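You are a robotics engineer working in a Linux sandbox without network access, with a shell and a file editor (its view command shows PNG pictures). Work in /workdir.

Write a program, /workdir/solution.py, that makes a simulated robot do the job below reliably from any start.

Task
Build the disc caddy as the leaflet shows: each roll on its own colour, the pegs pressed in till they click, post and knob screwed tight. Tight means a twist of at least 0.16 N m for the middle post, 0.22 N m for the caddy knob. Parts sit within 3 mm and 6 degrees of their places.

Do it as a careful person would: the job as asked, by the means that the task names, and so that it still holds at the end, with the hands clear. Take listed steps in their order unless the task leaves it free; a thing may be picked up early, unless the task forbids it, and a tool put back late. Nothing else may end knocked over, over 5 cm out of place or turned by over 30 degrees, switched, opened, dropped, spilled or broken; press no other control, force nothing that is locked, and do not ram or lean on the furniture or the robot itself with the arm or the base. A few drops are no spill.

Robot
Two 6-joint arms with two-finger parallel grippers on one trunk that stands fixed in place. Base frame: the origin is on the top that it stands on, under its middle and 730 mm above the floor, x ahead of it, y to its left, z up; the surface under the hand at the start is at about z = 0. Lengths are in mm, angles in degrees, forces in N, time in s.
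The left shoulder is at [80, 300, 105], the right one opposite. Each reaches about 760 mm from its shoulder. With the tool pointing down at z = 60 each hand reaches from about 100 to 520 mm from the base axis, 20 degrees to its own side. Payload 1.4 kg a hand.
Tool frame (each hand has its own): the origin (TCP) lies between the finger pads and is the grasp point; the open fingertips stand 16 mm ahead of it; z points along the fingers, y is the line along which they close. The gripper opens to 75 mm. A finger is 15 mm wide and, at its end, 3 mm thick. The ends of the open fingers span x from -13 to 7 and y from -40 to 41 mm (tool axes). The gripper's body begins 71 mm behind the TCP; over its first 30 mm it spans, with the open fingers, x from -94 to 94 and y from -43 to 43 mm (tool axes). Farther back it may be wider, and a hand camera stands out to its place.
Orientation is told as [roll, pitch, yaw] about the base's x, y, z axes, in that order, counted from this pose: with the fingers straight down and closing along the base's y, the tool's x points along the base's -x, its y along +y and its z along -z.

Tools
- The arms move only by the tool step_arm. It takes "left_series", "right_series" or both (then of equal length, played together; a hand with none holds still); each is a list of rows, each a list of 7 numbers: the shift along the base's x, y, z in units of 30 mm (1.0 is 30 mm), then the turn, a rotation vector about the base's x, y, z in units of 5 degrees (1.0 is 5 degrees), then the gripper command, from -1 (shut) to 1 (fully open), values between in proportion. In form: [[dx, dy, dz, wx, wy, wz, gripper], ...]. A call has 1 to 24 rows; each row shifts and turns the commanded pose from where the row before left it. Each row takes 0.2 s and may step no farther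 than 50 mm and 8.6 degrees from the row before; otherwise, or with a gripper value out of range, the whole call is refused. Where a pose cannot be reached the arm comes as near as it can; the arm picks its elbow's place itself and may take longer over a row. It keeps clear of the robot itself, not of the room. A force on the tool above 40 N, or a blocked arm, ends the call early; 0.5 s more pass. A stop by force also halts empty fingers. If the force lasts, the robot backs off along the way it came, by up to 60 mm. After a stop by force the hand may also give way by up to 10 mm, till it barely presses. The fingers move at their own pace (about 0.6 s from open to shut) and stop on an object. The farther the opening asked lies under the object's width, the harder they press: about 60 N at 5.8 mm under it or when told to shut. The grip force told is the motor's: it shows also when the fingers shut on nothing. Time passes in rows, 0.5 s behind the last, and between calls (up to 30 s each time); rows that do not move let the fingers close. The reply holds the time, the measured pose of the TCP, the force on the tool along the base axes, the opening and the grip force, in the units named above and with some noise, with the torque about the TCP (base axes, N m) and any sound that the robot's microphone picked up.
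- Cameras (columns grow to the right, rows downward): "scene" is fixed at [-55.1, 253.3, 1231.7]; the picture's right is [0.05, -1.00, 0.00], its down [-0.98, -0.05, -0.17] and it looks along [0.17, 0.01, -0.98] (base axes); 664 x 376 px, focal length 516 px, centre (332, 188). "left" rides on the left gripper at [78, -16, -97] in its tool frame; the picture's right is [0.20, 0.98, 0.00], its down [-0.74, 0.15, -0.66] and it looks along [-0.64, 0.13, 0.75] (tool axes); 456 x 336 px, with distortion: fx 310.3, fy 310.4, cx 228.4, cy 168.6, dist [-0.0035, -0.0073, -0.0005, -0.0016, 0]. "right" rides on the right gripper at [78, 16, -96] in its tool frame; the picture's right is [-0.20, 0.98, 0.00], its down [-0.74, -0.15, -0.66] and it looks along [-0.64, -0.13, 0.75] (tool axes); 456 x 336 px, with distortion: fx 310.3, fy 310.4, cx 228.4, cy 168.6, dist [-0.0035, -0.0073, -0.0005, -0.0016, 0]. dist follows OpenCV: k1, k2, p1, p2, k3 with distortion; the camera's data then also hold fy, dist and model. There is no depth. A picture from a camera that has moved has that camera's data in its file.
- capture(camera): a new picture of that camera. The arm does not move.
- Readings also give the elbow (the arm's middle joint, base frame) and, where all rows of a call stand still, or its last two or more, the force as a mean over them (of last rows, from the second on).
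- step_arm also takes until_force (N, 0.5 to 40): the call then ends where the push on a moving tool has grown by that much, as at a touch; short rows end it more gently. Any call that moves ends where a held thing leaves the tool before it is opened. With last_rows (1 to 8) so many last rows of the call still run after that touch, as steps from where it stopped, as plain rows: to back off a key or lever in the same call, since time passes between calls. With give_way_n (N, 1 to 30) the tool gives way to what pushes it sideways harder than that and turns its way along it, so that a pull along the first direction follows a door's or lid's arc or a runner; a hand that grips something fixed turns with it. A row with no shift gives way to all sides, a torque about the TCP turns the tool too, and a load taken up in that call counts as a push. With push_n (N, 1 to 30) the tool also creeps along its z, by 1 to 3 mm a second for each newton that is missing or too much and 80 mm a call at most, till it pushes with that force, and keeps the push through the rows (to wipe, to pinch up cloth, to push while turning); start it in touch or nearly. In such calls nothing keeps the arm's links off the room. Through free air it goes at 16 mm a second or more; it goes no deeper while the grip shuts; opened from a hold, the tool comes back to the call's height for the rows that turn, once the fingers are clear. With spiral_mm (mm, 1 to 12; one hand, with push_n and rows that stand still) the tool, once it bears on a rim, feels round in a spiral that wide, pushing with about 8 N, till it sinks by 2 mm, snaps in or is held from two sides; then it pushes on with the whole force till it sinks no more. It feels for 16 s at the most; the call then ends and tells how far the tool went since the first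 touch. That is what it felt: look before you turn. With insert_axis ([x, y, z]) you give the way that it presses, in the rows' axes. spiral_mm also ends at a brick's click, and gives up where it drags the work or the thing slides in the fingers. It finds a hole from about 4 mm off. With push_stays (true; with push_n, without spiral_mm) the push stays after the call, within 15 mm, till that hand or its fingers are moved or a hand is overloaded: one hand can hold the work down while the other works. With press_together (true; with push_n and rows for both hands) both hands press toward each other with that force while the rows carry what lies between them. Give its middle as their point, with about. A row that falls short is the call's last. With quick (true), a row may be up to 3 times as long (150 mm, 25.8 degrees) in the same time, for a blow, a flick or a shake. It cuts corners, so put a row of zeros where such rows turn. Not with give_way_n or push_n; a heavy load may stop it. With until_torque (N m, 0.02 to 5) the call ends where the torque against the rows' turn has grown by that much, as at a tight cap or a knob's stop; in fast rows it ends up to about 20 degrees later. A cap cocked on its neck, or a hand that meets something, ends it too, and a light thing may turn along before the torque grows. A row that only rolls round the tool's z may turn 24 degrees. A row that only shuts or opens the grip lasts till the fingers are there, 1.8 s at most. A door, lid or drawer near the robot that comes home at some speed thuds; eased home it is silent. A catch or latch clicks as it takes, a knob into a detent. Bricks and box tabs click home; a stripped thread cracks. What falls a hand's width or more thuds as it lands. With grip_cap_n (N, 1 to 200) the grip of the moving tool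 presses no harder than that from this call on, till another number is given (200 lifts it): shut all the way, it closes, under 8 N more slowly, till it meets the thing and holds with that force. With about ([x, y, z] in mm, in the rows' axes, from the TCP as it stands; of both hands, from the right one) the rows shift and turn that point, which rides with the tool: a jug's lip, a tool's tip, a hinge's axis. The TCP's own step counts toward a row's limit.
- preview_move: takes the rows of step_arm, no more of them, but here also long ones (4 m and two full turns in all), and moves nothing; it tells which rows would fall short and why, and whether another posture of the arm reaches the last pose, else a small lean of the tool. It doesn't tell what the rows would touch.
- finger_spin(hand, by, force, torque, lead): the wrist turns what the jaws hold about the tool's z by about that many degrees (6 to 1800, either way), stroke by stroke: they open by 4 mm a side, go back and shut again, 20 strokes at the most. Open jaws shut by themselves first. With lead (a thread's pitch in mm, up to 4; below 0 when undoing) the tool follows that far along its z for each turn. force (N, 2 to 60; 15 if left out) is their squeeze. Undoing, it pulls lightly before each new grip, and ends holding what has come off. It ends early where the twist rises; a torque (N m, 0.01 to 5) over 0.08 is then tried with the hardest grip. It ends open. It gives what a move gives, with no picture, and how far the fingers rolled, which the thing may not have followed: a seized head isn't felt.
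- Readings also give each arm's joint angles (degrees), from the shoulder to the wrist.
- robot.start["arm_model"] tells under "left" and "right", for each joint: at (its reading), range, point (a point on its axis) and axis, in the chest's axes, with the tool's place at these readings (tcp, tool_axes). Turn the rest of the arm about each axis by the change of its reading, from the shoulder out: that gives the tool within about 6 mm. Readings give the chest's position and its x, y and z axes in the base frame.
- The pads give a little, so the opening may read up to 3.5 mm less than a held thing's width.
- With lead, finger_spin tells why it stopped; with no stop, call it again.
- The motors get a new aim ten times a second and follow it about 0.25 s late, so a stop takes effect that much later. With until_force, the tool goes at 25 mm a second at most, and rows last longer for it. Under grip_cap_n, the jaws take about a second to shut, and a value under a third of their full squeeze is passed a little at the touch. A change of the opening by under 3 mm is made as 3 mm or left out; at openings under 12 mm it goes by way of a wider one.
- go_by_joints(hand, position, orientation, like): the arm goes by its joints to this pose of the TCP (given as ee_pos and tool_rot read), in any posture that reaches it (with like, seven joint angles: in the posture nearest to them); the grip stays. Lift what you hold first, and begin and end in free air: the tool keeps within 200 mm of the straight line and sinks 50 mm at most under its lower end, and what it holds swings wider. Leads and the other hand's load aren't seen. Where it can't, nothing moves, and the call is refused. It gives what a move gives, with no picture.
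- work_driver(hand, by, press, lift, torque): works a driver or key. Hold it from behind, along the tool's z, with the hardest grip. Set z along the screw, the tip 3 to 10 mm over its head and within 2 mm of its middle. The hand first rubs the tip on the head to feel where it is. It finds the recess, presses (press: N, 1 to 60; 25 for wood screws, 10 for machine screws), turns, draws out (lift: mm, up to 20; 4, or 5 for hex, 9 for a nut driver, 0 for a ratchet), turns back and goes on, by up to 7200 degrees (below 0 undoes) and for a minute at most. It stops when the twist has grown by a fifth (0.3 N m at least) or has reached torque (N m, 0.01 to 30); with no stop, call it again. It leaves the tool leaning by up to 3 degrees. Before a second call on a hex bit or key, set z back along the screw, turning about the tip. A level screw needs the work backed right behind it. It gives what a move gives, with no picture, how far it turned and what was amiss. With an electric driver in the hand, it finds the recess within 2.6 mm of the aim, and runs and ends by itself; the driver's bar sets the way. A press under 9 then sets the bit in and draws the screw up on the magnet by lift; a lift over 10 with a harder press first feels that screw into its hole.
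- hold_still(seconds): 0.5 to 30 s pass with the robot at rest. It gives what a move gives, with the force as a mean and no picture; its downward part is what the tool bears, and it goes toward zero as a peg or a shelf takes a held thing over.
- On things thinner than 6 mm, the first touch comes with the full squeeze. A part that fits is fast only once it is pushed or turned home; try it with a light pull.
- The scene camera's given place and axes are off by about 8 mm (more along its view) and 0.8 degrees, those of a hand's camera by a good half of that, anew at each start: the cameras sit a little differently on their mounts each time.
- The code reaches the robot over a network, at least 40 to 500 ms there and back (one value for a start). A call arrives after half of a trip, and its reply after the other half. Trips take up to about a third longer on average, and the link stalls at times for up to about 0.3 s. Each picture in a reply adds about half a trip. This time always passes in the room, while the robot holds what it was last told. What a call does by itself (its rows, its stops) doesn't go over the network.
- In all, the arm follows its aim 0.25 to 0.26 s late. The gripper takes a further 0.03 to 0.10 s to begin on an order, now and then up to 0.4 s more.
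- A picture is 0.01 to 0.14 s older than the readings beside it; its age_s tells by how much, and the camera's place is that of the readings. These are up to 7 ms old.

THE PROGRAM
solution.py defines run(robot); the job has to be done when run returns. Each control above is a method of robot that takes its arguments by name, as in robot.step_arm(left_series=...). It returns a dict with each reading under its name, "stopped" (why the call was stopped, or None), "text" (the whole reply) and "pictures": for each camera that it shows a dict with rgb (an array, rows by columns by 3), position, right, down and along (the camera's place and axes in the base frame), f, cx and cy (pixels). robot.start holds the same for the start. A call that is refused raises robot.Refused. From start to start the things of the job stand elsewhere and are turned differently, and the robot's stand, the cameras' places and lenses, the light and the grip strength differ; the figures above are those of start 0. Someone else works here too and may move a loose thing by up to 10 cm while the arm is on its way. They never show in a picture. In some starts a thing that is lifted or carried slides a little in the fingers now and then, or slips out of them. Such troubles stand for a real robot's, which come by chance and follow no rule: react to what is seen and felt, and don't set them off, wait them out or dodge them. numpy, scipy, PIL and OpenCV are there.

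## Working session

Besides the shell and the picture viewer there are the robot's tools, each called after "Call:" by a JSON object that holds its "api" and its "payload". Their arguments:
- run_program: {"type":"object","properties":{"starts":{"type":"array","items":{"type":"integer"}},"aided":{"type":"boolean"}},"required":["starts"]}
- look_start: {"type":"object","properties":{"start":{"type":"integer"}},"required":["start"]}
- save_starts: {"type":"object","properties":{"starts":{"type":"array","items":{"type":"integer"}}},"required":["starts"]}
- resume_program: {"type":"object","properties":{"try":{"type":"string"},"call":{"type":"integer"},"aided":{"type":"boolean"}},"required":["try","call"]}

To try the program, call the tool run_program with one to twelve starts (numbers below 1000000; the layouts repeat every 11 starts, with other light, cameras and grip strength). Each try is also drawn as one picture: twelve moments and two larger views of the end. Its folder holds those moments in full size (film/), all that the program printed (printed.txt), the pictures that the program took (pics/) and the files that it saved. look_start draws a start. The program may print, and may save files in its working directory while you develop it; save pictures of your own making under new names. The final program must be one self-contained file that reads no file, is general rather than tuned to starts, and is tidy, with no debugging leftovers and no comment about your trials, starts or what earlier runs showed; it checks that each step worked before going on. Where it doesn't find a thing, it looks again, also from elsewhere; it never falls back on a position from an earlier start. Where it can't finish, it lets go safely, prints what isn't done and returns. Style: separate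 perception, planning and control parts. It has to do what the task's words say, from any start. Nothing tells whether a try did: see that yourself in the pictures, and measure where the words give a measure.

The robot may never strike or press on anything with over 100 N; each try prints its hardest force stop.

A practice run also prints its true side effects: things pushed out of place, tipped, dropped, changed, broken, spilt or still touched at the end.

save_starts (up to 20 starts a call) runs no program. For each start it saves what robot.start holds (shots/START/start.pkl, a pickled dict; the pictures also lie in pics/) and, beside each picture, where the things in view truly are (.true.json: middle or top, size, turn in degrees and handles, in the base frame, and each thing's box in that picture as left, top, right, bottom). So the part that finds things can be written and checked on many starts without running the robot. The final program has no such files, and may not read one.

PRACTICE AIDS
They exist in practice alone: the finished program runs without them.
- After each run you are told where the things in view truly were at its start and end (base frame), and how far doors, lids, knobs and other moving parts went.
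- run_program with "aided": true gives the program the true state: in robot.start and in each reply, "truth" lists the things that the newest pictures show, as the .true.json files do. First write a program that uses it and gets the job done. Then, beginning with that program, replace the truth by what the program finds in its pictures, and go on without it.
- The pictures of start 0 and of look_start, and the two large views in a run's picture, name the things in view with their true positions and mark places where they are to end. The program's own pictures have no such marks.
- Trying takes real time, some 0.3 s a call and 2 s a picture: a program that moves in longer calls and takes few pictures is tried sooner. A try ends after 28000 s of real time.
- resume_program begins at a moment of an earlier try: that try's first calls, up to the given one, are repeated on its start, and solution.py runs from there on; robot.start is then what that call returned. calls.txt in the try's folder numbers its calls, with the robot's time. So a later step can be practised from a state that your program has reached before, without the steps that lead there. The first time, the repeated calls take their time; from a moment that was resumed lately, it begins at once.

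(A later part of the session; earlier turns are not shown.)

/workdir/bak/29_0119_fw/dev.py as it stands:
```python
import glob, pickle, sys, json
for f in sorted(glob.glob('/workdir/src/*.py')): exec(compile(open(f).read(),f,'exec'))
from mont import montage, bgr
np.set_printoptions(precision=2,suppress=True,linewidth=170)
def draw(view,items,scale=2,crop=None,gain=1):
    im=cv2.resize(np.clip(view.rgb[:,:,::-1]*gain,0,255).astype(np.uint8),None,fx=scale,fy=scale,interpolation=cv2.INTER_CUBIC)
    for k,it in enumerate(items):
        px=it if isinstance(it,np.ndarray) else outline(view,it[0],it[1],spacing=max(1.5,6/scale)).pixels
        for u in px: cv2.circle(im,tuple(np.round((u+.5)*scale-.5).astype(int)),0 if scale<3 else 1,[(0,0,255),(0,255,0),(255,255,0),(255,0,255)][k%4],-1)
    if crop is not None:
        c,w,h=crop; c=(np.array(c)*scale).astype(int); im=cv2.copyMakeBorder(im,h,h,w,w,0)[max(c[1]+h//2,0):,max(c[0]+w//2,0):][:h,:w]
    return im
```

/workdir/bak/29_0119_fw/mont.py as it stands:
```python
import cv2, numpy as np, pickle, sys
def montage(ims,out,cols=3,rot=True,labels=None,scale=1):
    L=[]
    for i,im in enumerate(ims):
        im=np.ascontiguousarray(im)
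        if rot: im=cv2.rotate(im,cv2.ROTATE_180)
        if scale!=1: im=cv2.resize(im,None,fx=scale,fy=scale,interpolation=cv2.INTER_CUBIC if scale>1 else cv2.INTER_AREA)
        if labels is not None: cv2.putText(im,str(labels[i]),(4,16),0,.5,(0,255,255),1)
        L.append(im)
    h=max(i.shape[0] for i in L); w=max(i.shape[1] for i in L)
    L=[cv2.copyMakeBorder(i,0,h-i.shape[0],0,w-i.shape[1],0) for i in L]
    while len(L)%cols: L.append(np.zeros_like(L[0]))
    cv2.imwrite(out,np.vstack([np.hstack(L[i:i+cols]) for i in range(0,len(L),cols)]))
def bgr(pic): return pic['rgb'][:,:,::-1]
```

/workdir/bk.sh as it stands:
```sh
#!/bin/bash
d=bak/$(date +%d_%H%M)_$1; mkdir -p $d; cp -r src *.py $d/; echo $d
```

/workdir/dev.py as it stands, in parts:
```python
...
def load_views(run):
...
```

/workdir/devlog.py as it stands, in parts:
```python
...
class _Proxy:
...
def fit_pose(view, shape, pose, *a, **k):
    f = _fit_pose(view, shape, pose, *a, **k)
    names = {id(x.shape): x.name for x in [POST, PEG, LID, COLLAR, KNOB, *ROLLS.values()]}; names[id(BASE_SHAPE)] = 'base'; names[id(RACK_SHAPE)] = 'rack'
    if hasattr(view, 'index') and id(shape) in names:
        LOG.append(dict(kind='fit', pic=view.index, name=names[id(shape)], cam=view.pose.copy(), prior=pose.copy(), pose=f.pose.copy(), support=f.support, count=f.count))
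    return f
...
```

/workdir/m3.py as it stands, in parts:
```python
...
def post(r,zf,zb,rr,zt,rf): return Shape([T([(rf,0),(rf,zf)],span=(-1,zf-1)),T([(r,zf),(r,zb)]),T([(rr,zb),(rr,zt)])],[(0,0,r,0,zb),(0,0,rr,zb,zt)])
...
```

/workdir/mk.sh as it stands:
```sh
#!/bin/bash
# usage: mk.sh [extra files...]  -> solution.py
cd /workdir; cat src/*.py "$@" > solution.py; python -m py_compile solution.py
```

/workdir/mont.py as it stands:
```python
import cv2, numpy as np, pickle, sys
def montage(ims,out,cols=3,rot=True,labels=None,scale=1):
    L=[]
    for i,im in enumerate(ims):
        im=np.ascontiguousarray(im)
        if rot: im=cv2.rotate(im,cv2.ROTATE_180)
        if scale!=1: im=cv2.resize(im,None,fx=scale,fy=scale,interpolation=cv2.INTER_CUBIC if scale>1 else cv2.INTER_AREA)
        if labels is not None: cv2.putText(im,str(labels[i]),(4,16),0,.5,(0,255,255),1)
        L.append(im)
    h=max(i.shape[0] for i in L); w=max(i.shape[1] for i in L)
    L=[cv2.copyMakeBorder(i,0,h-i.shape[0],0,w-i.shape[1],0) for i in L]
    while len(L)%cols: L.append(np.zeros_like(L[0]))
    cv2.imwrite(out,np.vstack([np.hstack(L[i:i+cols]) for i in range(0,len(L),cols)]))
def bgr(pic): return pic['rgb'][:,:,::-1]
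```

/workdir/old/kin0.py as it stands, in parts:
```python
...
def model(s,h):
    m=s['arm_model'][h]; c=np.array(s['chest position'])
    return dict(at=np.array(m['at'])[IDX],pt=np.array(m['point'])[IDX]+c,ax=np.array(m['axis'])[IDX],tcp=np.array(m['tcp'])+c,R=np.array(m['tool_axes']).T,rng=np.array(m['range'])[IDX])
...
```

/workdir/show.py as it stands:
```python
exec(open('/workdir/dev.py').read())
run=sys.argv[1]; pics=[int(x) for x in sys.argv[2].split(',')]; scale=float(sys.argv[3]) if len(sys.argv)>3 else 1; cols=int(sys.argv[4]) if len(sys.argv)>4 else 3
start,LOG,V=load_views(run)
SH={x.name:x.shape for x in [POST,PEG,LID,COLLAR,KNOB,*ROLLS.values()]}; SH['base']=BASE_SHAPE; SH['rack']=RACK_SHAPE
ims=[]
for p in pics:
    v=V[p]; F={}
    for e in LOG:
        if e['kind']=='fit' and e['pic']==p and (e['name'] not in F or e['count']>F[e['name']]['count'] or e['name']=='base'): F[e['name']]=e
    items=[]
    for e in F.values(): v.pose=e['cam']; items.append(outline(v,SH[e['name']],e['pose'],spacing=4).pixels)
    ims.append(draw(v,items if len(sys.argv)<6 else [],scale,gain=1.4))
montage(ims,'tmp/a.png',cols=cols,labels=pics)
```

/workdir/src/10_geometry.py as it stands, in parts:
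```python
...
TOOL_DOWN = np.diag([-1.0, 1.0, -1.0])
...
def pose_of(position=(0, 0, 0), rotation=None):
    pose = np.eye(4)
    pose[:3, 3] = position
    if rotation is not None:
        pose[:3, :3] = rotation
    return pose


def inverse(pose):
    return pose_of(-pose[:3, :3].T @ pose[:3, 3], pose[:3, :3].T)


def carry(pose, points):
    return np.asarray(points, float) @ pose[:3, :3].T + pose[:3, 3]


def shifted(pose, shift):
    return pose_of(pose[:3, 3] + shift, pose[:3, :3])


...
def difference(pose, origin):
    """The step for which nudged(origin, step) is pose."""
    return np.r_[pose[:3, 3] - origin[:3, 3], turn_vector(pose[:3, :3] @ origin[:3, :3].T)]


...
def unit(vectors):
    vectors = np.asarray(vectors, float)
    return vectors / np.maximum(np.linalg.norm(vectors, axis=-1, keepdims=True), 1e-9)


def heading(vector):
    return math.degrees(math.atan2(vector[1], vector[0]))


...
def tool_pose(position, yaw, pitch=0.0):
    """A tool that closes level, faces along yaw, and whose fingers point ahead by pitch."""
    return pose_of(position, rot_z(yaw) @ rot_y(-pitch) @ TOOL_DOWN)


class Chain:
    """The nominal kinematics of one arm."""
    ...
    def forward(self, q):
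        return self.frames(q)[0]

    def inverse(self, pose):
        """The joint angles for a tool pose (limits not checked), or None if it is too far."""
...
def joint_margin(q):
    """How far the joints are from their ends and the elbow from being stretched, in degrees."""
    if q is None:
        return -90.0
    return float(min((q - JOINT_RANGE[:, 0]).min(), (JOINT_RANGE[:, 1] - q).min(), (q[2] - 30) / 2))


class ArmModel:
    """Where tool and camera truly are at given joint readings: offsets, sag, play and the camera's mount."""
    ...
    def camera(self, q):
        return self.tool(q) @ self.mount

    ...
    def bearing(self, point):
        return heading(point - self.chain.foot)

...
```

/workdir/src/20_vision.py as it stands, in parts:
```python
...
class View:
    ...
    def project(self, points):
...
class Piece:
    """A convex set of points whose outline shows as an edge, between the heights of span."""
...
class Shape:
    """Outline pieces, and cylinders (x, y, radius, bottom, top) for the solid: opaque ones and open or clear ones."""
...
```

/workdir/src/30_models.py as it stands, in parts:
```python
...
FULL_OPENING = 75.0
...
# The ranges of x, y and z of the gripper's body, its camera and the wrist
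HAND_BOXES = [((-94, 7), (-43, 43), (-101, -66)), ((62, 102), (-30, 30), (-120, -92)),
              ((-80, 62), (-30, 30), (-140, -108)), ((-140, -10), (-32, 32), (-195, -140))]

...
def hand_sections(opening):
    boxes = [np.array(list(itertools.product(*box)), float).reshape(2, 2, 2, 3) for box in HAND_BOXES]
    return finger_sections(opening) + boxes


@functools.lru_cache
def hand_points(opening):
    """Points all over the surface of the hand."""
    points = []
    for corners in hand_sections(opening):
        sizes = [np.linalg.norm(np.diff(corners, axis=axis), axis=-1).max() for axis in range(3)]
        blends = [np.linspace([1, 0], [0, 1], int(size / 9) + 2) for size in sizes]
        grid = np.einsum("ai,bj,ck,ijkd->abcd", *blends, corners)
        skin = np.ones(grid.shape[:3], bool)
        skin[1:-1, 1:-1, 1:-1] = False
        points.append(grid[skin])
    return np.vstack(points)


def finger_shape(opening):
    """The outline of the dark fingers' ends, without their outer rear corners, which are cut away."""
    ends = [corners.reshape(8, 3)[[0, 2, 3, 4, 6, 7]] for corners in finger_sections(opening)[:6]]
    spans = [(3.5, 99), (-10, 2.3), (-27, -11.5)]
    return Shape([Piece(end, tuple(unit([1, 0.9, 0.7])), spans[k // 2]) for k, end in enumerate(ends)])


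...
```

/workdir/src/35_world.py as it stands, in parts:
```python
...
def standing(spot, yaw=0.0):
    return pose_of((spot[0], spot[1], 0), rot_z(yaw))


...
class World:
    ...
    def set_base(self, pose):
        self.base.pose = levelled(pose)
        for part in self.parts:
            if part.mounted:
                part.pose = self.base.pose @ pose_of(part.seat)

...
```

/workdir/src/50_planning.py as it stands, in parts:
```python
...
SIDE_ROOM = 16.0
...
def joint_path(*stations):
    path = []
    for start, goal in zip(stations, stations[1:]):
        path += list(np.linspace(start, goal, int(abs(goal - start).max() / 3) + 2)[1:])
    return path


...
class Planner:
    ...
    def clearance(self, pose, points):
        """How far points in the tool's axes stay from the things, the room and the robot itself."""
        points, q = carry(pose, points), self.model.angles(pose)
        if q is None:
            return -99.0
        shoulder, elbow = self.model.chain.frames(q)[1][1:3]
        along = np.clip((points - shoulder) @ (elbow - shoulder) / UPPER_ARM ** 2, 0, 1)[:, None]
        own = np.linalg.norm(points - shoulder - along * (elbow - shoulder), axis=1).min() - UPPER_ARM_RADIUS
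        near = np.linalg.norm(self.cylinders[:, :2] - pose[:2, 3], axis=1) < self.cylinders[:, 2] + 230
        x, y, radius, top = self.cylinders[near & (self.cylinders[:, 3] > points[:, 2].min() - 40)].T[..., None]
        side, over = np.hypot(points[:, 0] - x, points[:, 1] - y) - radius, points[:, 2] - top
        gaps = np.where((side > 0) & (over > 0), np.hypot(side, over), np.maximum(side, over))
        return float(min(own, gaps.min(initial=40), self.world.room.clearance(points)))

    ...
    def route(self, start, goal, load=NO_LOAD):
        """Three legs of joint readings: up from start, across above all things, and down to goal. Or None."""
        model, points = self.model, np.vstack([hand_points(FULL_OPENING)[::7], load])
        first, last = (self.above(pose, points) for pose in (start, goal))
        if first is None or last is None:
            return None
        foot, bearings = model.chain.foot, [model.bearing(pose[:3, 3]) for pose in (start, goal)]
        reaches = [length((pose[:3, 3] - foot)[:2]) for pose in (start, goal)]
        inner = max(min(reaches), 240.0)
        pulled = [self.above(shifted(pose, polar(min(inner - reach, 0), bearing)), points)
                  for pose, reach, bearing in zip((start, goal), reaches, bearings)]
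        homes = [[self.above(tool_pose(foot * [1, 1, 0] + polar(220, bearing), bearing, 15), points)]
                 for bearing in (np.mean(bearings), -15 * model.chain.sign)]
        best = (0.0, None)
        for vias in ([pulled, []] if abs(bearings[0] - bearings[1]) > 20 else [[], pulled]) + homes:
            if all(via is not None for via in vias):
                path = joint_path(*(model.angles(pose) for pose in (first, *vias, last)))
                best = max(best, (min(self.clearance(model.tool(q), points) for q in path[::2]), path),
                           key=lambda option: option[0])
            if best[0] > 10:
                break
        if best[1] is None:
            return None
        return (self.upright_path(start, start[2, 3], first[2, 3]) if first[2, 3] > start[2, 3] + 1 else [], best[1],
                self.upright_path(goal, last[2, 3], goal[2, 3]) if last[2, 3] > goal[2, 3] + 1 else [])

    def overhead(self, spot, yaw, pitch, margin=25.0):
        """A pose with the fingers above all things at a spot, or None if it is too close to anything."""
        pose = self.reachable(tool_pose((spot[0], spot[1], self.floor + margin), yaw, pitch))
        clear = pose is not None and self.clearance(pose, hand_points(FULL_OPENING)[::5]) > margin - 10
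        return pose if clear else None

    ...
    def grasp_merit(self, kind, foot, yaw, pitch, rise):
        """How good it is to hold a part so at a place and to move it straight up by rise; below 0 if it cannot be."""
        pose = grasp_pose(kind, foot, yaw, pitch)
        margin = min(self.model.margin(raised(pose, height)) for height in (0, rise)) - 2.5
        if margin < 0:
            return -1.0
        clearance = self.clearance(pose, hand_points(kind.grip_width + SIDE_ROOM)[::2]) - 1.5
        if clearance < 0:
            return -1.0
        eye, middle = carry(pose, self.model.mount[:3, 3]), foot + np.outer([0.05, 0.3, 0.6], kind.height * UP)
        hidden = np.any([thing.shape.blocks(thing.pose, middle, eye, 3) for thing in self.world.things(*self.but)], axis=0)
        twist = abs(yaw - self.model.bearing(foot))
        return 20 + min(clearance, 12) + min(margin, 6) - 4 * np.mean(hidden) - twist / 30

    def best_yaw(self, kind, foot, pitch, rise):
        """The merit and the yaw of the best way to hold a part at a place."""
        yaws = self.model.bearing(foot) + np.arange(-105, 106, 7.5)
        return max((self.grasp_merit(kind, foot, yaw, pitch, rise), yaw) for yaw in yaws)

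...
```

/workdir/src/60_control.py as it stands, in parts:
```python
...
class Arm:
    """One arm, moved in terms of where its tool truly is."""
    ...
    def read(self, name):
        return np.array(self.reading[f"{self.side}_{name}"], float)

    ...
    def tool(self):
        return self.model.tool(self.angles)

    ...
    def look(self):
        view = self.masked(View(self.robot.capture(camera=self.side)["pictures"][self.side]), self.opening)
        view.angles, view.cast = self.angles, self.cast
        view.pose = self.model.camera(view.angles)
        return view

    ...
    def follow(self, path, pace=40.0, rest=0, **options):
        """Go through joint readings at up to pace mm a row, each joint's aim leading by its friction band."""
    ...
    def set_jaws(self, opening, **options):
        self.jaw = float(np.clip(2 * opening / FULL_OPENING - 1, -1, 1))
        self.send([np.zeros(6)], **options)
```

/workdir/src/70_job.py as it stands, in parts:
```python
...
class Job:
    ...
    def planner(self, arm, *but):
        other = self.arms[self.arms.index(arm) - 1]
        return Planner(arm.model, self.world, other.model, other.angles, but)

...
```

```bash
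cd /workdir && cat > t23.py <<'E'
exec(open('/workdir/dev.py').read())
start,LOG,V=load_views('016_start1')
ch=Chain('left')
for p in (10,15):
    v=V[p]; e=v.e
    m=ArmModel(ch,e['mount'],e['errors']); T=m.tool(v.angles)
    b=[x for x in LOG if x['kind']=='fit' and x['pic']==p and x['name']=='base'][-1]['pose']
    print(p,'tool',T[:3,3],'yaw',heading(T[:3,1])-90,'q',v.angles)
    print('rod top in tool',carry(inverse(T),carry(b,[0,0,166])),'shoulder',carry(inverse(T),carry(b,[0,0,114])))
    for x in LOG:
        if x['kind']=='step_arm' and v.n<x['n']<v.n+14:
            r=x['r']; P=pose_of(r['left_ee_pos'],Rotation.from_euler('xyz',r['left_tool_rot'],degrees=True).as_matrix()@TOOL_DOWN)
            q=ch.inverse(P); T=m.tool(q); print(x['n'],T[:3,3],carry(inverse(T),carry(b,[0,0,166])),r['left_ft_force'],r['left_wrist_torque'],r['stopped'])
E
python t23.py; python show.py 016_start1 10,15 1.6 2
```

```text
10 tool [259.88 331.34  92.77] yaw -66.62378079303721 q [ -3.59 -13.92 123.26  69.45  81.77 -68.43]
rod top in tool [-68.41  -9.44 -63.7 ] shoulder [-60.96  -9.56 -12.24]
49 [261.41 331.15  91.84] [-68.42  -9.96 -64.17] [-0.2, 1.8, 13.2] [-0.81, -0.33, -0.07] None
50 [261.83 331.35  90.08] [-68.67 -10.06 -66.  ] [-5.1, 6.2, 18.5] [-1.64, -0.8, -0.28] None
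51 [261.93 332.03  90.19] [-68.66 -10.34 -66.42] [-5.0, 8.4, 23.1] [-2.12, -1.1, -0.32] None
52 [261.63 332.13  89.78] [-68.82 -10.21 -66.89] [-8.6, 6.5, 25.7] [-2.24, -1.17, -0.31] None
53 [260.33 331.93  88.33] [-69.01  -9.51 -68.51] [-9.8, 11.1, 30.7] [-2.74, -1.42, -0.39] None
54 [259.2  331.83  88.46] [-69.01  -9.5  -68.54] [-6.5, 11.1, 35.4] [-2.97, -1.52, -0.33] None
55 [259.6  331.13  92.82] [-68.41  -8.54 -63.65] [-3.2, 0.3, 2.4] [-0.19, 0.0, 0.04] stopped in row 1 (left hand): the force on the tool passed its limit at 43 N (the readings are from after the stop); the commanded pose is now the measured one
56 [260.1  331.34  92.53] [-68.42  -9.08 -63.96] [-3.8, 1.7, 10.4] [-0.79, -0.57, -0.17] None
57 [261.44 330.85  89.66] [-68.56  -9.71 -66.29] [-5.0, 5.9, 22.9] [-1.77, -0.97, -0.24] None
58 [258.64 328.16  90.91] [-68.5   -6.44 -63.63] [-2.4, 0.2, 3.3] [-0.22, -0.07, -0.02] stopped in row 5 (left hand): the force on the tool passed its limit at 43 N (the readings are from after the stop); the commanded pose is now the measured one
59 [259.96 328.77  88.44] [-68.84  -7.64 -66.22] [-6.5, 5.0, 23.3] [-1.67, -1.19, -0.32] None
60 [255.65 326.86  90.57] [-68.8   -3.57 -63.65] [-2.7, 0.5, 3.4] [-0.2, -0.09, -0.07] stopped in row 5 (left hand): the force on the tool passed its limit at 45 N (the readings are from after the stop); the commanded pose is now the measured one
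61 [255.74 327.37  90.67] [-69.2   -3.86 -63.48] [-3.3, 0.1, 1.3] [-0.14, -0.14, -0.05] None
15 tool [216.72 277.81  99.42] yaw -7.854297496146401 q [  7.96 -16.39 124.26  71.71  89.41   1.66]
rod top in tool [-59.34   2.56 -63.82] shoulder [-57.34   2.54 -11.85]
82 [216.23 278.49  95.83] [-59.67   2.4  -67.69] [-5.8, 2.7, 26.2] [-0.42, -2.24, 0.04] None
83 [217.15 279.51  99.37] [-59.71   1.18 -63.35] [-3.1, 1.0, 3.0] [0.03, -0.22, -0.05] stopped in row 2 (left hand): the force on the tool passed its limit at 41 N (the readings are from after the stop); the commanded pose is now the measured one
84 [217.64 278.4   97.55] [-58.57   2.31 -65.71] [-3.5, 1.0, 17.4] [-0.24, -1.47, 0.04] None
85 [216.12 278.6   95.83] [-59.68   2.21 -67.8 ] [-7.3, 2.2, 30.3] [-0.33, -2.57, -0.01] None
86 [216.94 279.31  99.47] [-59.77   1.4  -63.35] [-2.9, -0.1, 3.0] [0.01, -0.25, -0.04] stopped in row 2 (left hand): the force on the tool passed its limit at 45 N (the readings are from after the stop); the commanded pose is now the measured one
87 [217.52 278.61  97.44] [-58.6    1.8  -65.92] [-4.6, 1.5, 18.9] [-0.24, -1.58, 0.03] None
88 [216.22 278.39  95.82] [-59.43   2.5  -67.91] [-5.8, 2.2, 29.7] [-0.43, -2.6, 0.06] None
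89 [216.94 279.1   99.47] [-59.74   1.7  -63.35] [-2.4, 0.1, 3.3] [0.08, -0.22, -0.08] stopped in row 2 (left hand): the force on the tool passed its limit at 43 N (the readings are from after the stop); the commanded pose is now the measured one
90 [217.76 278.29  96.16] [-58.72   2.41 -66.89] [-4.3, 1.8, 25.5] [-0.31, -1.96, 0.01] None
91 [218.21 278.89  98.32] [-59.53   1.77 -63.6 ] [-3.1, 0.5, 2.7] [0.03, -0.22, -0.03] stopped in row 4 (left hand): the force on the tool passed its limit at 45 N (the readings are from after the stop); the commanded pose is now the measured one
92 [218.32 278.79  94.21] [-59.28   1.68 -68.03] [-7.5, 0.9, 29.3] [-0.3, -2.59, 0.03] None
93 [219.16 278.58  97.96] [-59.36   1.86 -63.29] [-3.4, 0.7, 4.0] [0.05, -0.23, -0.02] stopped in row 4 (left hand): the force on the tool passed its limit at 46 N (the readings are from after the stop); the commanded pose is now the measured one
94 [219.36 278.48  97.96] [-59.26   1.94 -63.19] [-2.7, 0.4, 1.9] [0.02, -0.19, -0.03] None
```

View /workdir/runs/016_start1/film/04_350s.png

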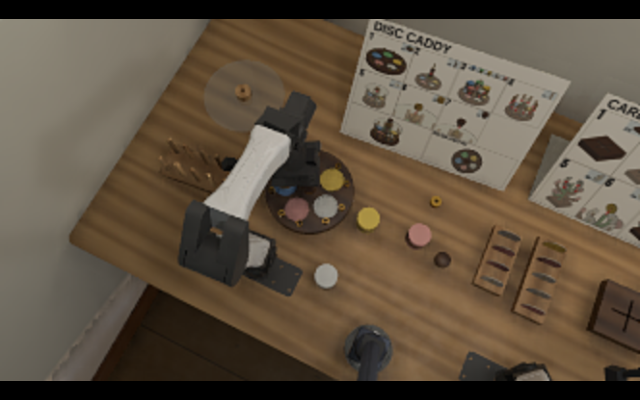

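```bash
cd /workdir && for r in runs/*; do echo $r $(ls $r/pics | wc -l) $(grep -c . $r/calls.txt); done; head -30 m1.py; head -20 m4.py
```

```text
runs/002_start1 6
runs/003_start8 20 14
runs/004_start8 114 163
runs/005_start8 72 75
runs/006_start8 18 19
runs/007_start6 42 116
runs/007_start9 6 11
runs/008_start1 8 6
runs/009_start1 42 50
runs/010_start1 42 50
runs/011_start1 16 95
runs/012_start1 16 90
runs/013_start1 20 119
runs/014_start1 18 170
runs/015_start1 10 189
runs/016_start1 56 332
exec(open('/workdir/devba.py').read())
import functools
st=pickle.load(open('shots/8/start.pkl','rb')); mount=pose_of([78.28,-16.27,-95.98],mount_of(st,'left')[:3,:3])
L=pickle.load(open('runs/004_start8/log.pkl','rb'))
S=[l for l in L if l['kind']=='shot' and l['tag']=='base'][:37]
a=np.array([s['pic']['rgb'] for s in S]).astype(np.float32)
fm=(np.percentile(a[...,0]-a[...,2],75,axis=0)<8)&(np.percentile(a.mean(3),75,axis=0)<90)
fm=cv2.dilate(cv2.morphologyEx(fm.astype(np.uint8),cv2.MORPH_OPEN,np.ones((3,3))),np.ones((9,9)))
views=[View(s['pic']) for s in S]
for v in views: v.hidden=fm
Q=[CH['left'].inverse(read_tool(s['r'],'left')) for s in S]
SG=[np.sign(CH['left'].inverse(pose_of(s['cp'],s['cR']))-q) for s,q in zip(S,Q)]
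COL=np.array([[80,140,95],[80,120,180],[190,130,135],[190,195,205],[190,170,60]],float)
@functools.lru_cache(200)
def base(R,zb,rp,ro,zr,zr0,rs,da,zs,rh,rso,rst,zst):
    P=[turned_piece([(R,0),(R,zb)],contrast=unit([1,.8,.4]),span=(zb-3,99))]; C=[]
    for k in range(5):
        P.append(turned_piece([(ro,zr0),(ro,zr)],polar(rp,72*k),contrast=unit([60,45,45]-COL[k])))
        for s in(-1,1):
            c=polar(rs,72*k+s*da); C.append((c[0],c[1],rso,zb,zs))
            P.append(turned_piece([(rh,zs)],c,contrast=unit([1,.8,.1])))
            P.append(turned_piece([(rso,zs),(rso,22)],c,contrast=unit([-.7,-.7,.5])))
    P.append(turned_piece([(rst,22),(rst,zst)],contrast=unit([-.7,-.7,.5])))
    return Shape(P,C)
dims=dict(R=105,zb=21.,rp=58.,ro=28.4,zr=26.,zr0=24.,rs=88.,da=15.9,zs=34.,rh=4.7,rso=7.,rst=3.9,zst=36.)
sh=base(*dims.values())
th=np.array([.55,-.36,.45,.92,2.37,2.3,0,0,.98,.4,1.76,3.39,3.16,.12,.54,.39]); B=np.array([281,154.3,0,43.8])
def bp(B): return pose_of(B[:3],rot_z(B[3]))
def posefit(seen,th,B,back=True):
    th0=np.r_[np.zeros(10),1.76,3.39,3.16,.12,.54,.39]; sg=np.r_[[2.5]*6,.3,.3,1,1,[.7]*3,[.25]*3]
src=open('m3.py').read(); exec(src[:src.index('ims=[]\nims+=')])
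views=get('pegs'); P=[v.pose.copy() for v in views]
@functools.lru_cache(99)
def rack(r,zt,zd,zr,a,b,pa,pb):
    Ps=[];C=[]
    for i in range(5):
        for j in(-.5,.5):
            c=((i-2)*pa,j*pb); Ps.append(T([(r,zr)]+[(r*np.cos(t),zd+(zt-zd)*np.sin(t)) for t in np.linspace(0,1.5,5)],c)); C.append((*c,r-1,zr,zd))
    Ps.append(Piece(np.array([[x,y,zr] for x in(-a,a) for y in(-b,b)])))
    Ps.append(Piece(np.array([[x,y,z] for x in(-a,a) for y in(-b,b) for z in(0,zr)]),span=(-1,1)))
    return Shape(Ps,C)
dims=dict(r=6,zt=89,zd=83,zr=26,a=100,b=44,pa=40,pb=48); D=dict(dims,x=196,y=445,yaw=113)
def build(D,i): return P[i],1,[(rack(*[D[k] for k in dims]),pose_of([D['x'],D['y'],0],rot_z(D['yaw'])))]
D=solve(views,build,D,dict(x=10,y=10,yaw=2),(8,6,4,3))
D=solve(views,build,D,dict(x=10,y=10,yaw=2,r=1,zt=2,zd=2,zr=6,a=6,b=6,pa=.3,pb=.3),(8,8,6,6,5,4,3,3,2,2))
montage([draw(views[i],build(D,i)[2],2,((228,110),740,440),1.6) for i in range(4)],'tmp/a.png',cols=2)
for s in range(11):
    seen={}
    for k in (s,s+11):
        for f in glob.glob(f'shots/{k}/pics/*.true.json'):grep: runs/002_start1/calls.txt: No such file or directory
```

```bash
cd /workdir && cat > t24.py <<'E'
exec(open('/workdir/dev.py').read())
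st=pickle.load(open('shots/1/start.pkl','rb'))
class Rb: start=st
L,R=Arm(Rb,'left'),Arm(Rb,'right')
rng=np.random.default_rng(0)
qr=R.chain.inverse(tool_pose((300,-170,300),70,48)); print(qr,joint_margin(qr))
cam=R.model.camera(qr); print(cam[:3,3],cam[:3,2])
c=cam[:3,3]+cam[:3,2]*260; print(c)
HP=hand_points(75)[::5]; RP=carry(R.model.tool(qr),HP)
out=[]
for d in [(0,0,-1),(0,1,0),(0,-1,0),(1,0,0),(-1,0,0),(0,.7,-.7),(.7,0,-.7),(-.7,0,-.7)]:
    best=None
    for k in range(30000):
        Rm=Rotation.random(random_state=rng).as_matrix()
        e=(Rm.T@cam[:3,2])@unit(d)
        if e<.93: continue
        T=pose_of(c-Rm@[-20,0,-65],Rm); q=L.chain.inverse(T)
        if joint_margin(q)<4: continue
        P=carry(T,HP); g=np.linalg.norm(P[:,None]-RP,axis=2).min()
        if P[:,2].min()<170 or g<50: continue
        if best is None or e>best[0]: best=(e,q,g,P[:,2].min())
    print(d,best)
    if best: out.append(best[1].round(1).tolist())
print(qr.round(1).tolist(),out)
E
python t24.py
```

```text
[ 11.31 -11.35  80.23  81.13  50.59 -47.73] 6.866278549460532
[ 246.38 -287.67  304.32] [ 0.46  0.89 -0.03]
[366.6  -57.25 296.94]
(0, 0, -1) (np.float64(0.9996605563256029), array([ 36.62,  29.46,  88.59, -44.14,  10.32, 103.03]), np.float64(52.19196057168188), np.float64(234.40491199145296))
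(0, 1, 0) (np.float64(0.9988091068027738), array([ 52.7 ,  19.66,  68.08,  41.51, 110.16,  19.46]), np.float64(50.395916330639764), np.float64(222.13755732412497))
(0, -1, 0) None
(1, 0, 0) (np.float64(0.9776666840076947), array([ 55.57,  11.59, 114.73, -46.07, 105.99, -95.34]), np.float64(50.90186777546254), np.float64(232.0001247941513))
(-1, 0, 0) None
(0, 0.7, -0.7) (np.float64(0.951923293889114), array([ 41.43,  18.69,  74.7 ,  30.11,  47.72, -10.2 ]), np.float64(51.14353464035965), np.float64(201.86195226053889))
(0.7, 0, -0.7) (np.float64(0.9996744035067876), array([ 46.47,   6.9 , 100.46,  -0.75,  63.65, -79.57]), np.float64(56.64977715699236), np.float64(227.21989094539097))
(-0.7, 0, -0.7) (np.float64(0.9978738999098276), array([ 39.67,  25.72,  62.83,  56.74,  53.07, 106.78]), np.float64(50.65174911889492), np.float64(214.76992133169716))
[11.3, -11.4, 80.2, 81.1, 50.6, -47.7] [[36.6, 29.5, 88.6, -44.1, 10.3, 103.0], [52.7, 19.7, 68.1, 41.5, 110.2, 19.5], [55.6, 11.6, 114.7, -46.1, 106.0, -95.3], [41.4, 18.7, 74.7, 30.1, 47.7, -10.2], [46.5, 6.9, 100.5, -0.7, 63.7, -79.6], [39.7, 25.7, 62.8, 56.7, 53.1, 106.8]]
```

```bash
cd /workdir && cp x3.py old/x3_rolls.py && cat > x3.py <<'E'
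def run(robot):
    L,R=Arm(robot,'left'),Arm(robot,'right')
    qr=np.array([11.3,-11.4,80.2,81.1,50.6,-47.7])
    Q=[[52.7,19.7,68.1,41.5,110.2,19.5],[41.4,18.7,74.7,30.1,47.7,-10.2],[39.7,25.7,62.8,56.7,53.1,106.8],[36.6,29.5,88.6,-44.1,10.3,103.0],[46.5,6.9,100.5,-0.7,63.7,-79.6],[55.6,11.6,114.7,-46.1,106.0,-95.3]]
    for a in (R,L): a.follow(joint_path(a.angles,a.chain.inverse(tool_pose((350,300*a.chain.sign,330),0,40))))
    R.follow(joint_path(R.angles,qr),rest=1)
    for q in Q:
        q=np.array(q); q0=q.copy(); q0[0]=15
        L.follow(joint_path(L.angles,q0)); L.follow(joint_path(L.angles,q),rest=2)
        for o in (75,30):
            L.set_jaws(o); R.reading=L.reading; R.look(); LOG.append(dict(kind='subj',pic=_Proxy.pics,q=L.angles,o=L.opening))
        L.follow(joint_path(L.angles,q0))
E
./mk.sh x3.py devlog.py
```

```text
(no output)
```

Call:
{"api": "run_program", "payload": {"starts": [1]}}

```text
start 1: the program ran to its end; ended at 75 s after 45 calls; force stops 0; side effects: none; picture: runs/017_start1/film.png
truly, at the start (base frame, mm): caddy base middle [271.0, 271.0, 18.0], turned -95.0 degrees; disc roll middle [274.0, -3.0, 24.0], turned 86.0 degrees; disc roll middle [100.0, 146.0, 24.0], turned 88.0 degrees; disc roll middle [259.0, 116.0, 24.0], turned 91.0 degrees; disc roll middle [122.0, 42.0, 24.0], turned 100.0 degrees; disc roll middle [364.0, 59.0, 24.0], turned 64.0 degrees; caddy lid middle [434.0, 539.0, 13.0], turned 82.0 degrees; brass collar middle [376.0, -11.0, 8.0], turned 64.0 degrees; guide peg middle [171.0, 600.0, 48.0], turned 96.0 degrees; guide peg middle [175.0, 561.0, 48.0], turned 96.0 degrees; guide peg middle [179.0, 521.0, 48.0], turned 96.0 degrees; guide peg middle [183.0, 481.0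, 48.0], turned 96.0 degrees; guide peg middle [187.0, 441.0, 48.0], turned 96.0 degrees; guide peg middle [219.0, 605.0, 48.0], turned 96.0 degrees; guide peg middle [223.0, 565.0, 48.0], turned 96.0 degrees; guide peg middle [227.0, 526.0, 48.0], turned 96.0 degrees
truly, at the end (base frame, mm): caddy base middle [271.0, 271.0, 18.0], turned -95.0 degrees; disc roll middle [274.0, -3.0, 24.0], turned 86.0 degrees; disc roll middle [100.0, 146.0, 24.0], turned 88.0 degrees; disc roll middle [259.0, 116.0, 24.0], turned 91.0 degrees; disc roll middle [122.0, 42.0, 24.0], turned 100.0 degrees; disc roll middle [364.0, 59.0, 24.0], turned 64.0 degrees; caddy lid middle [434.0, 539.0, 13.0], turned 82.0 degrees; brass collar middle [376.0, -11.0, 8.0], turned 64.0 degrees; guide peg middle [171.0, 600.0, 48.0], turned 96.0 degrees; guide peg middle [175.0, 561.0, 48.0], turned 96.0 degrees; guide peg middle [179.0, 521.0, 48.0], turned 96.0 degrees; guide peg middle [183.0, 481.0, 48.0], turned 96.0 degrees; guide peg middle [187.0, 441.0, 48.0], turned 96.0 degrees; guide peg middle [219.0, 605.0, 48.0], turned 96.0 degrees; guide peg middle [223.0, 565.0, 48.0], turned 96.0 degrees; guide peg middle [227.0, 526.0, 48.0], turned 96.0 degrees
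```

```bash
cd /workdir && python show.py 017_start1 1,3,5,7,9,11 1.3 3 raw
```

```text
(no output)
```

View /workdir/tmp/a.png

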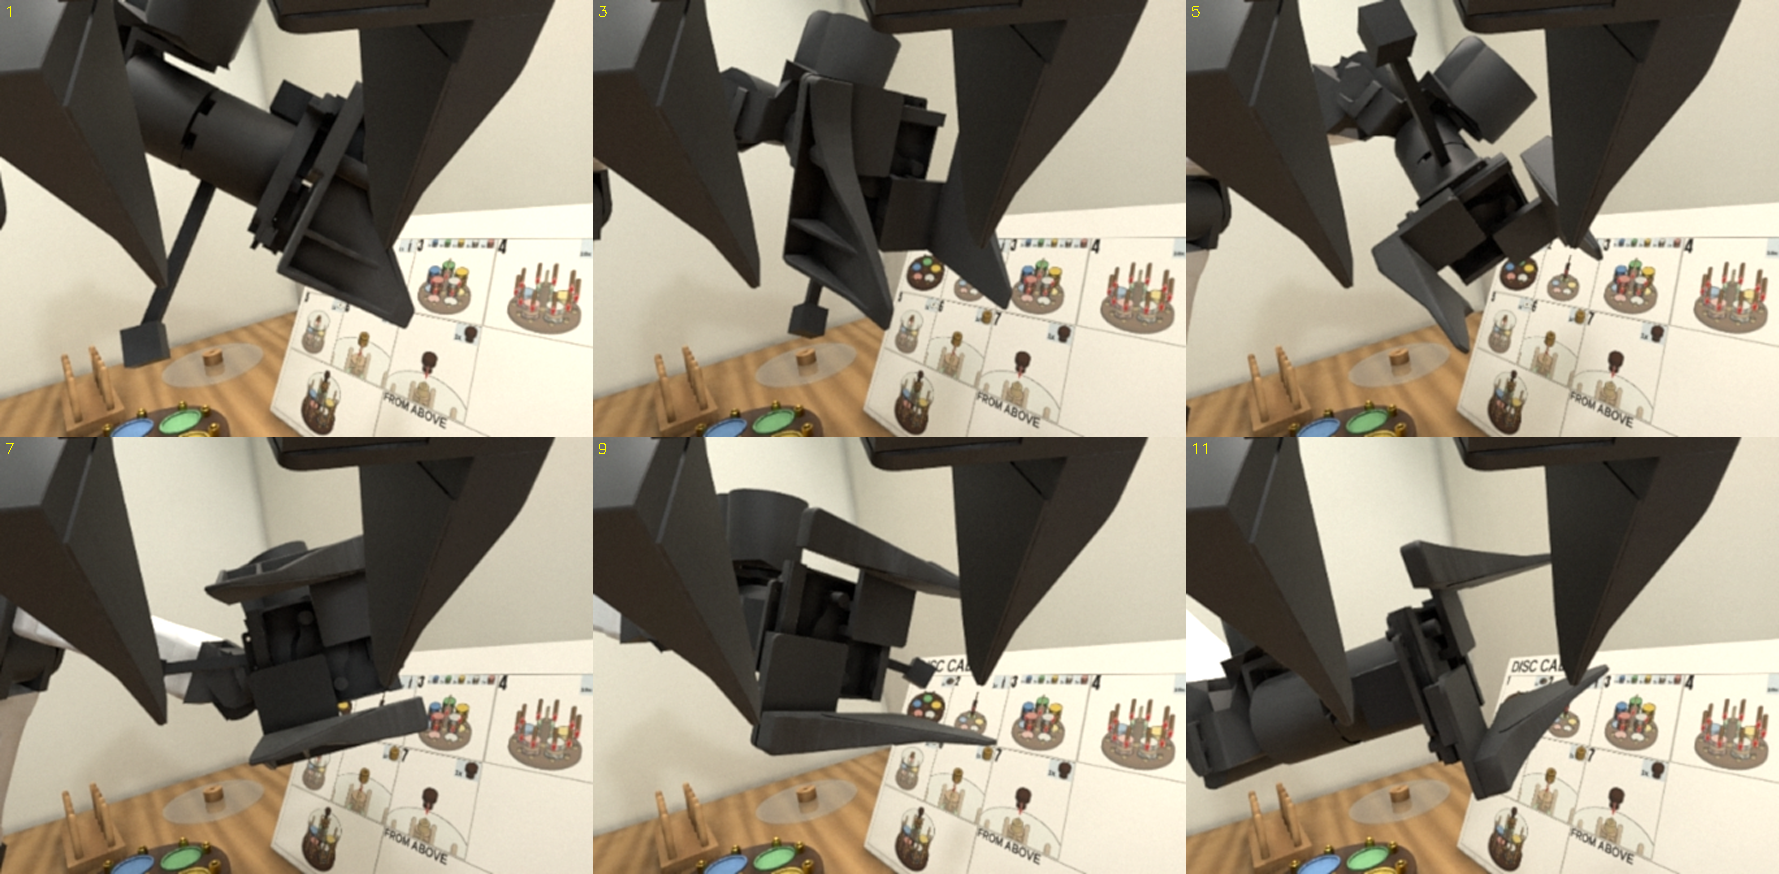

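```bash
cd /workdir && cat > t25.py <<'E'
exec(open('/workdir/dev.py').read())
start,LOG,V=load_views('017_start1')
S={e['pic']:e for e in LOG if e['kind']=='subj'}
ch=Chain('left')
def wire(v,T,corners,im,s,col):
    c=corners.reshape(8,3); px=v.project(carry(T,c))
    for i in range(8):
        for b in (1,2,4):
            if not i&b: cv2.line(im,tuple(np.round((px[i]+.5)*s).astype(int)),tuple(np.round((px[i|b]+.5)*s).astype(int)),col,1)
# hand-picked correspondences are avoided: fit finger outline
def fitted(p):
    v=V[p]; T=ch.forward(S[p]['q']); sh=Shape([Piece(pc.points,(0,0,0),pc.span) for pc in finger_shape(S[p]['o']).pieces])
    best=None
    for sft in itertools.product((-20,-10,0,10,20),repeat=2):
        f=fit_pose(v,finger_shape(S[p]['o']),T,[15,15,15,2,2,2],reaches=(12,8,5,3,2,2),start=shifted(T,v.pose[:3,:2]@sft))
        if best is None or f.count>best.count: best=f
    print(p,difference(best.pose,T),best.support,best.count); return best.pose
if __name__=='__main__':
  ims=[]
  for p in map(int,sys.argv[1].split(',')):
    v=V[p]; T=fitted(p); s=3
    im=cv2.resize((255*(v.rgb[:,:,::-1]/255)**.55).astype(np.uint8),None,fx=s,fy=s,interpolation=cv2.INTER_CUBIC)
    for k,c in enumerate(hand_sections(S[p]['o'])): wire(v,T,c,im,s,(0,0,255) if k<10 else (0,200,0))
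    ims.append(im[:950,150:1150])
  montage(ims,'tmp/a.png',cols=2)
E
python t25.py 1,11
```

```text
1 [-9.89 -5.18  5.59 -5.29 -1.7   3.45] 0.6385542168674698 53
11 [ 1.97 -5.43 12.82  0.18 -4.33  1.68] 0.6153846153846154 24
```

View /workdir/tmp/a.png

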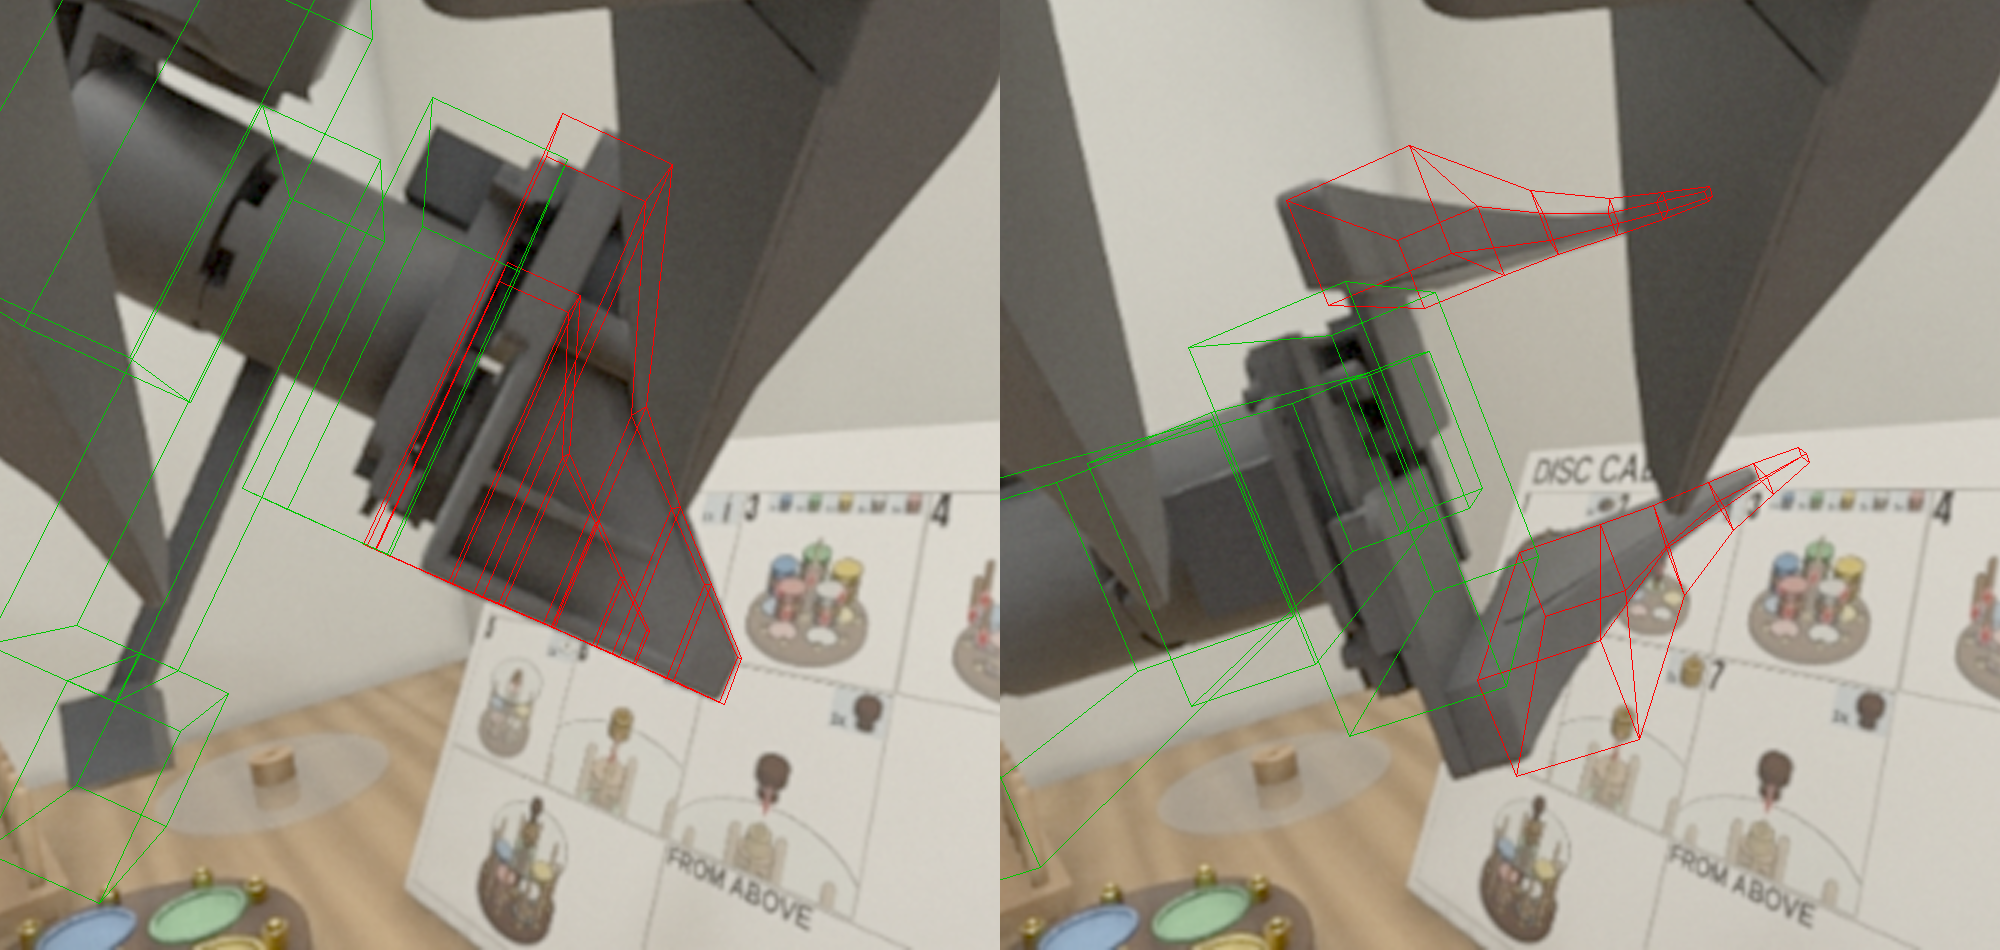

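```bash
cd /workdir && ./bk.sh ctx4 && python - <<'E'
import re
p='src/30_models.py'; s=open(p).read()
s=s.replace('''HAND_BOXES = [((-94, 7), (-43, 43), (-101, -66)), ((62, 102), (-30, 30), (-120, -92)),
              ((-80, 62), (-30, 30), (-140, -108)), ((-140, -10), (-32, 32), (-195, -140))]''','''HAND_BOXES = [((-94, 7), (-43, 43), (-101, -62.5)), ((68, 102), (-32, 32), (-122, -88)),
              ((-75, -13), (-31, 31), (-140, -101)), ((-13, 30), (-14, 14), (-145, -122)),
              ((30, 68), (-22, 22), (-130, -108)), ((-140, -10), (-32, 32), (-195, -140))]''')
s=s.replace('''def hand_points(opening):
    """Points all over the surface of the hand."""''','''def hand_points(opening, spacing=20):
    """Points all over the surface of the hand."""''').replace("int(size / 9) + 2","int(size / spacing) + 2")
open(p,'w').write(s)
p='src/50_planning.py'; s=open(p).read()
s=s.replace("hand_points(FULL_OPENING)[::7]","hand_points(FULL_OPENING)").replace("hand_points(FULL_OPENING)[::5]","hand_points(FULL_OPENING)")
s=s.replace("hand_points(kind.grip_width + SIDE_ROOM)[::2]","hand_points(kind.grip_width + SIDE_ROOM, 5)")
s=s.replace('''        side, over = np.hypot(points[:, 0] - x, points[:, 1] - y) - radius, points[:, 2] - top
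''','''        low = points[points[:, 2] < top.max(initial=0) + 25]
        side, over = np.hypot(low[:, 0] - x, low[:, 1] - y) - radius, low[:, 2] - top
''').replace("gaps.min(initial=40)","gaps.min(initial=25)")
open(p,'w').write(s)
E
cat > t26.py <<'E'
exec(open('/workdir/dev.py').read())
import time
print(len(hand_points(75)),len(hand_points(66,5)))
st=pickle.load(open('shots/1/start.pkl','rb'))
class Rb: start=st
job=Job(Rb); L,R=job.arms; w=job.world
w.post.mounted=True
for r in w.rolls.values(): r.mounted=True
for bx,by in [(271,271),(248,312),(283,427),(260,47),(322,357),(230,280)]:
  w.room.left=by+480
  for ang in range(0,181,15):
    b=L.model.bearing(np.array([bx,by,0]))
    w.set_base(standing((bx,by),b+180+ang)); part=w.rolls['green']
    pl=job.planner(L,part); t=time.time()
    res=[pl.best_yaw(part.kind,part.position,p,18) for p in (-16,-8,0,8,16,24,32,40)]
    if ang<=90 or ang==180: print((bx,by),ang,' '.join(f'{m:3.0f}/{y-b:4.0f}' if m>0 else '   -    ' for m,y in res),round(time.time()-t,1))
E
python t26.py
```

```text
bak/29_0155_ctx4
766 8258
(271, 271) 0    -        -        -        -        -        -        -      27/  38 0.8
(271, 271) 15    -        -        -        -        -        -      28/  32  29/  32 0.8
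(271, 271) 30  25/-115  25/-108  25/-115  25/-115  25/-115    -      32/  27  34/  27 0.8
(271, 271) 45  27/-118  25/ -96  26/ -96  26/ -96  25/-103    -      32/  47  34/  47 0.8
(271, 271) 60  31/-120  26/ -83  29/-113  26/ -83  25/ -90    -      32/  60  34/  60 0.8
(271, 271) 75  32/-106  27/ -68  29/ -98  27/ -68  26/ -76    -      31/  74  30/  67 0.8
(271, 271) 90  32/ -90  27/ -53  30/ -83  27/ -53  26/ -60    -      26/  75  27/  60 0.8
(271, 271) 180  31/   0  27/ -37  32/   8  28/   8  27/ -37    -        -        -     0.8
(248, 312) 0    -        -        -        -        -        -        -        -     0.8
(248, 312) 15    -        -        -      23/-111    -        -      26/  39  26/  54 0.8
(248, 312) 30  25/-117  25/-109  25/-109  25/-109  25/-117    -      32/  33  29/  41 0.8
(248, 312) 45  28/-120  26/ -98  26/-120  26/ -98  25/-105    -      32/  45  34/  45 0.9
(248, 312) 60  31/-122  26/ -85  29/-115  26/ -85  26/ -85    -      31/  58  33/  58 0.9
(248, 312) 75  32/-108  26/ -63  29/-100  27/ -63  27/ -70  19/-108  29/  72  27/  57 0.8
(248, 312) 90  32/ -92  27/ -55  30/ -85  27/ -55  27/ -55  20/ -92  26/  73  27/  58 0.9
(248, 312) 180  33/   0  27/ -37  32/   8  28/   8  27/ -37    -        -        -     0.8
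(283, 427) 0    -        -        -        -        -        -      26/  30  28/ -30 0.8
(283, 427) 15    -        -        -        -        -        -      29/  26  31/  26 0.8
(283, 427) 30  25/-113  25/-113  25/-113  25/-113  24/-113    -      33/  30  35/  30 0.8
(283, 427) 45  26/-116  25/ -93  26/-101  26/ -93  25/-101    -      31/  42  33/  42 0.9
(283, 427) 60  31/-117  26/ -80  28/-110  26/ -80  26/ -87  14/-117  31/  63  33/  63 0.9
(283, 427) 75  32/-103  26/ -66  28/ -96  27/ -66  26/ -73  19/-103  31/  77  31/  69 0.9
(283, 427) 90  32/ -88  27/ -50  29/ -80  27/ -50  27/ -58  20/ -88  27/  77  27/  70 0.9
(283, 427) 180  22/ -45  27/  37  32/   7  28/   7  27/ -38    -        -        -     0.7
(260, 47) 0    -        -        -        -        -        -      35/   0  37/   0 1.4
(260, 47) 15    -        -        -        -        -        -      33/  12  34/  12 1.4
(260, 47) 30    -      25/-111  25/-111  25/-111  23/-111    -      33/  31  35/  31 1.4
(260, 47) 45  25/ -91  25/ -91  26/ -98  26/ -98  24/-106    -      32/  44  34/  44 1.5
(260, 47) 60  26/ -85  26/ -85  29/-115  26/ -85  26/ -85    -      27/  43  28/  28 1.4
(260, 47) 75  29/ -93  26/ -63  29/-100  26/ -63  26/ -70  19/-108  29/  80  30/  80 1.4
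(260, 47) 90  32/ -93  27/ -48  30/ -85  27/ -48  27/ -55  19/ -93  30/  87  29/  80 1.4
(260, 47) 180    -      21/ -45  32/   7  28/   7  27/ -38    -        -        -     0.8
(322, 357) 0    -        -        -        -        -        -      28/ -22  28/  30 0.8
(322, 357) 15    -        -        -        -        -        -      32/  18  31/  26 0.8
(322, 357) 30  25/-113  25/-113  25/-113  25/-113  23/-113    -      33/  30  35/  30 0.9
(322, 357) 45  26/-115  25/ -93  26/-100  25/ -93  25/-100    -      32/  42  33/  42 0.8
(322, 357) 60  31/-117  26/ -79  28/-117  26/ -79  26/ -87    -      31/  63  32/  63 0.9
(322, 357) 75  32/-102  26/ -65  28/ -95  27/ -65  26/ -72  19/-102  30/  78  31/  70 0.9
(322, 357) 90  32/ -87  27/ -50  29/ -80  27/ -50  27/ -57  20/ -87  27/  78  27/  78 0.8
(322, 357) 180  21/  45  27/ -37  32/   8  28/   8  27/ -37    -        -        -     0.8
(230, 280) 0    -        -        -        -        -        -        -        -     0.7
(230, 280) 15    -        -        -        -        -        -        -        -     0.7
(230, 280) 30  25/-118  25/-111  25/-111  25/-111  22/-118    -        -        -     0.8
(230, 280) 45  28/-122  25/-100  27/-122  26/-100  26/-100    -      31/  43  30/  50 0.8
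(230, 280) 60  31/-117  26/ -79  29/-117  26/ -79  26/ -87  17/-117  30/  63  31/  56 0.8
(230, 280) 75  32/-102  27/ -65  28/ -95  27/ -65  26/ -72  19/-102  27/  63  27/  55 0.8
(230, 280) 90  32/ -86  27/ -49  30/ -86  27/ -49  27/ -56    -      26/  64  27/  56 0.8
(230, 280) 180  34/   0  27/ -37  32/   8  28/   8  27/ -37    -        -        -     0.8
```

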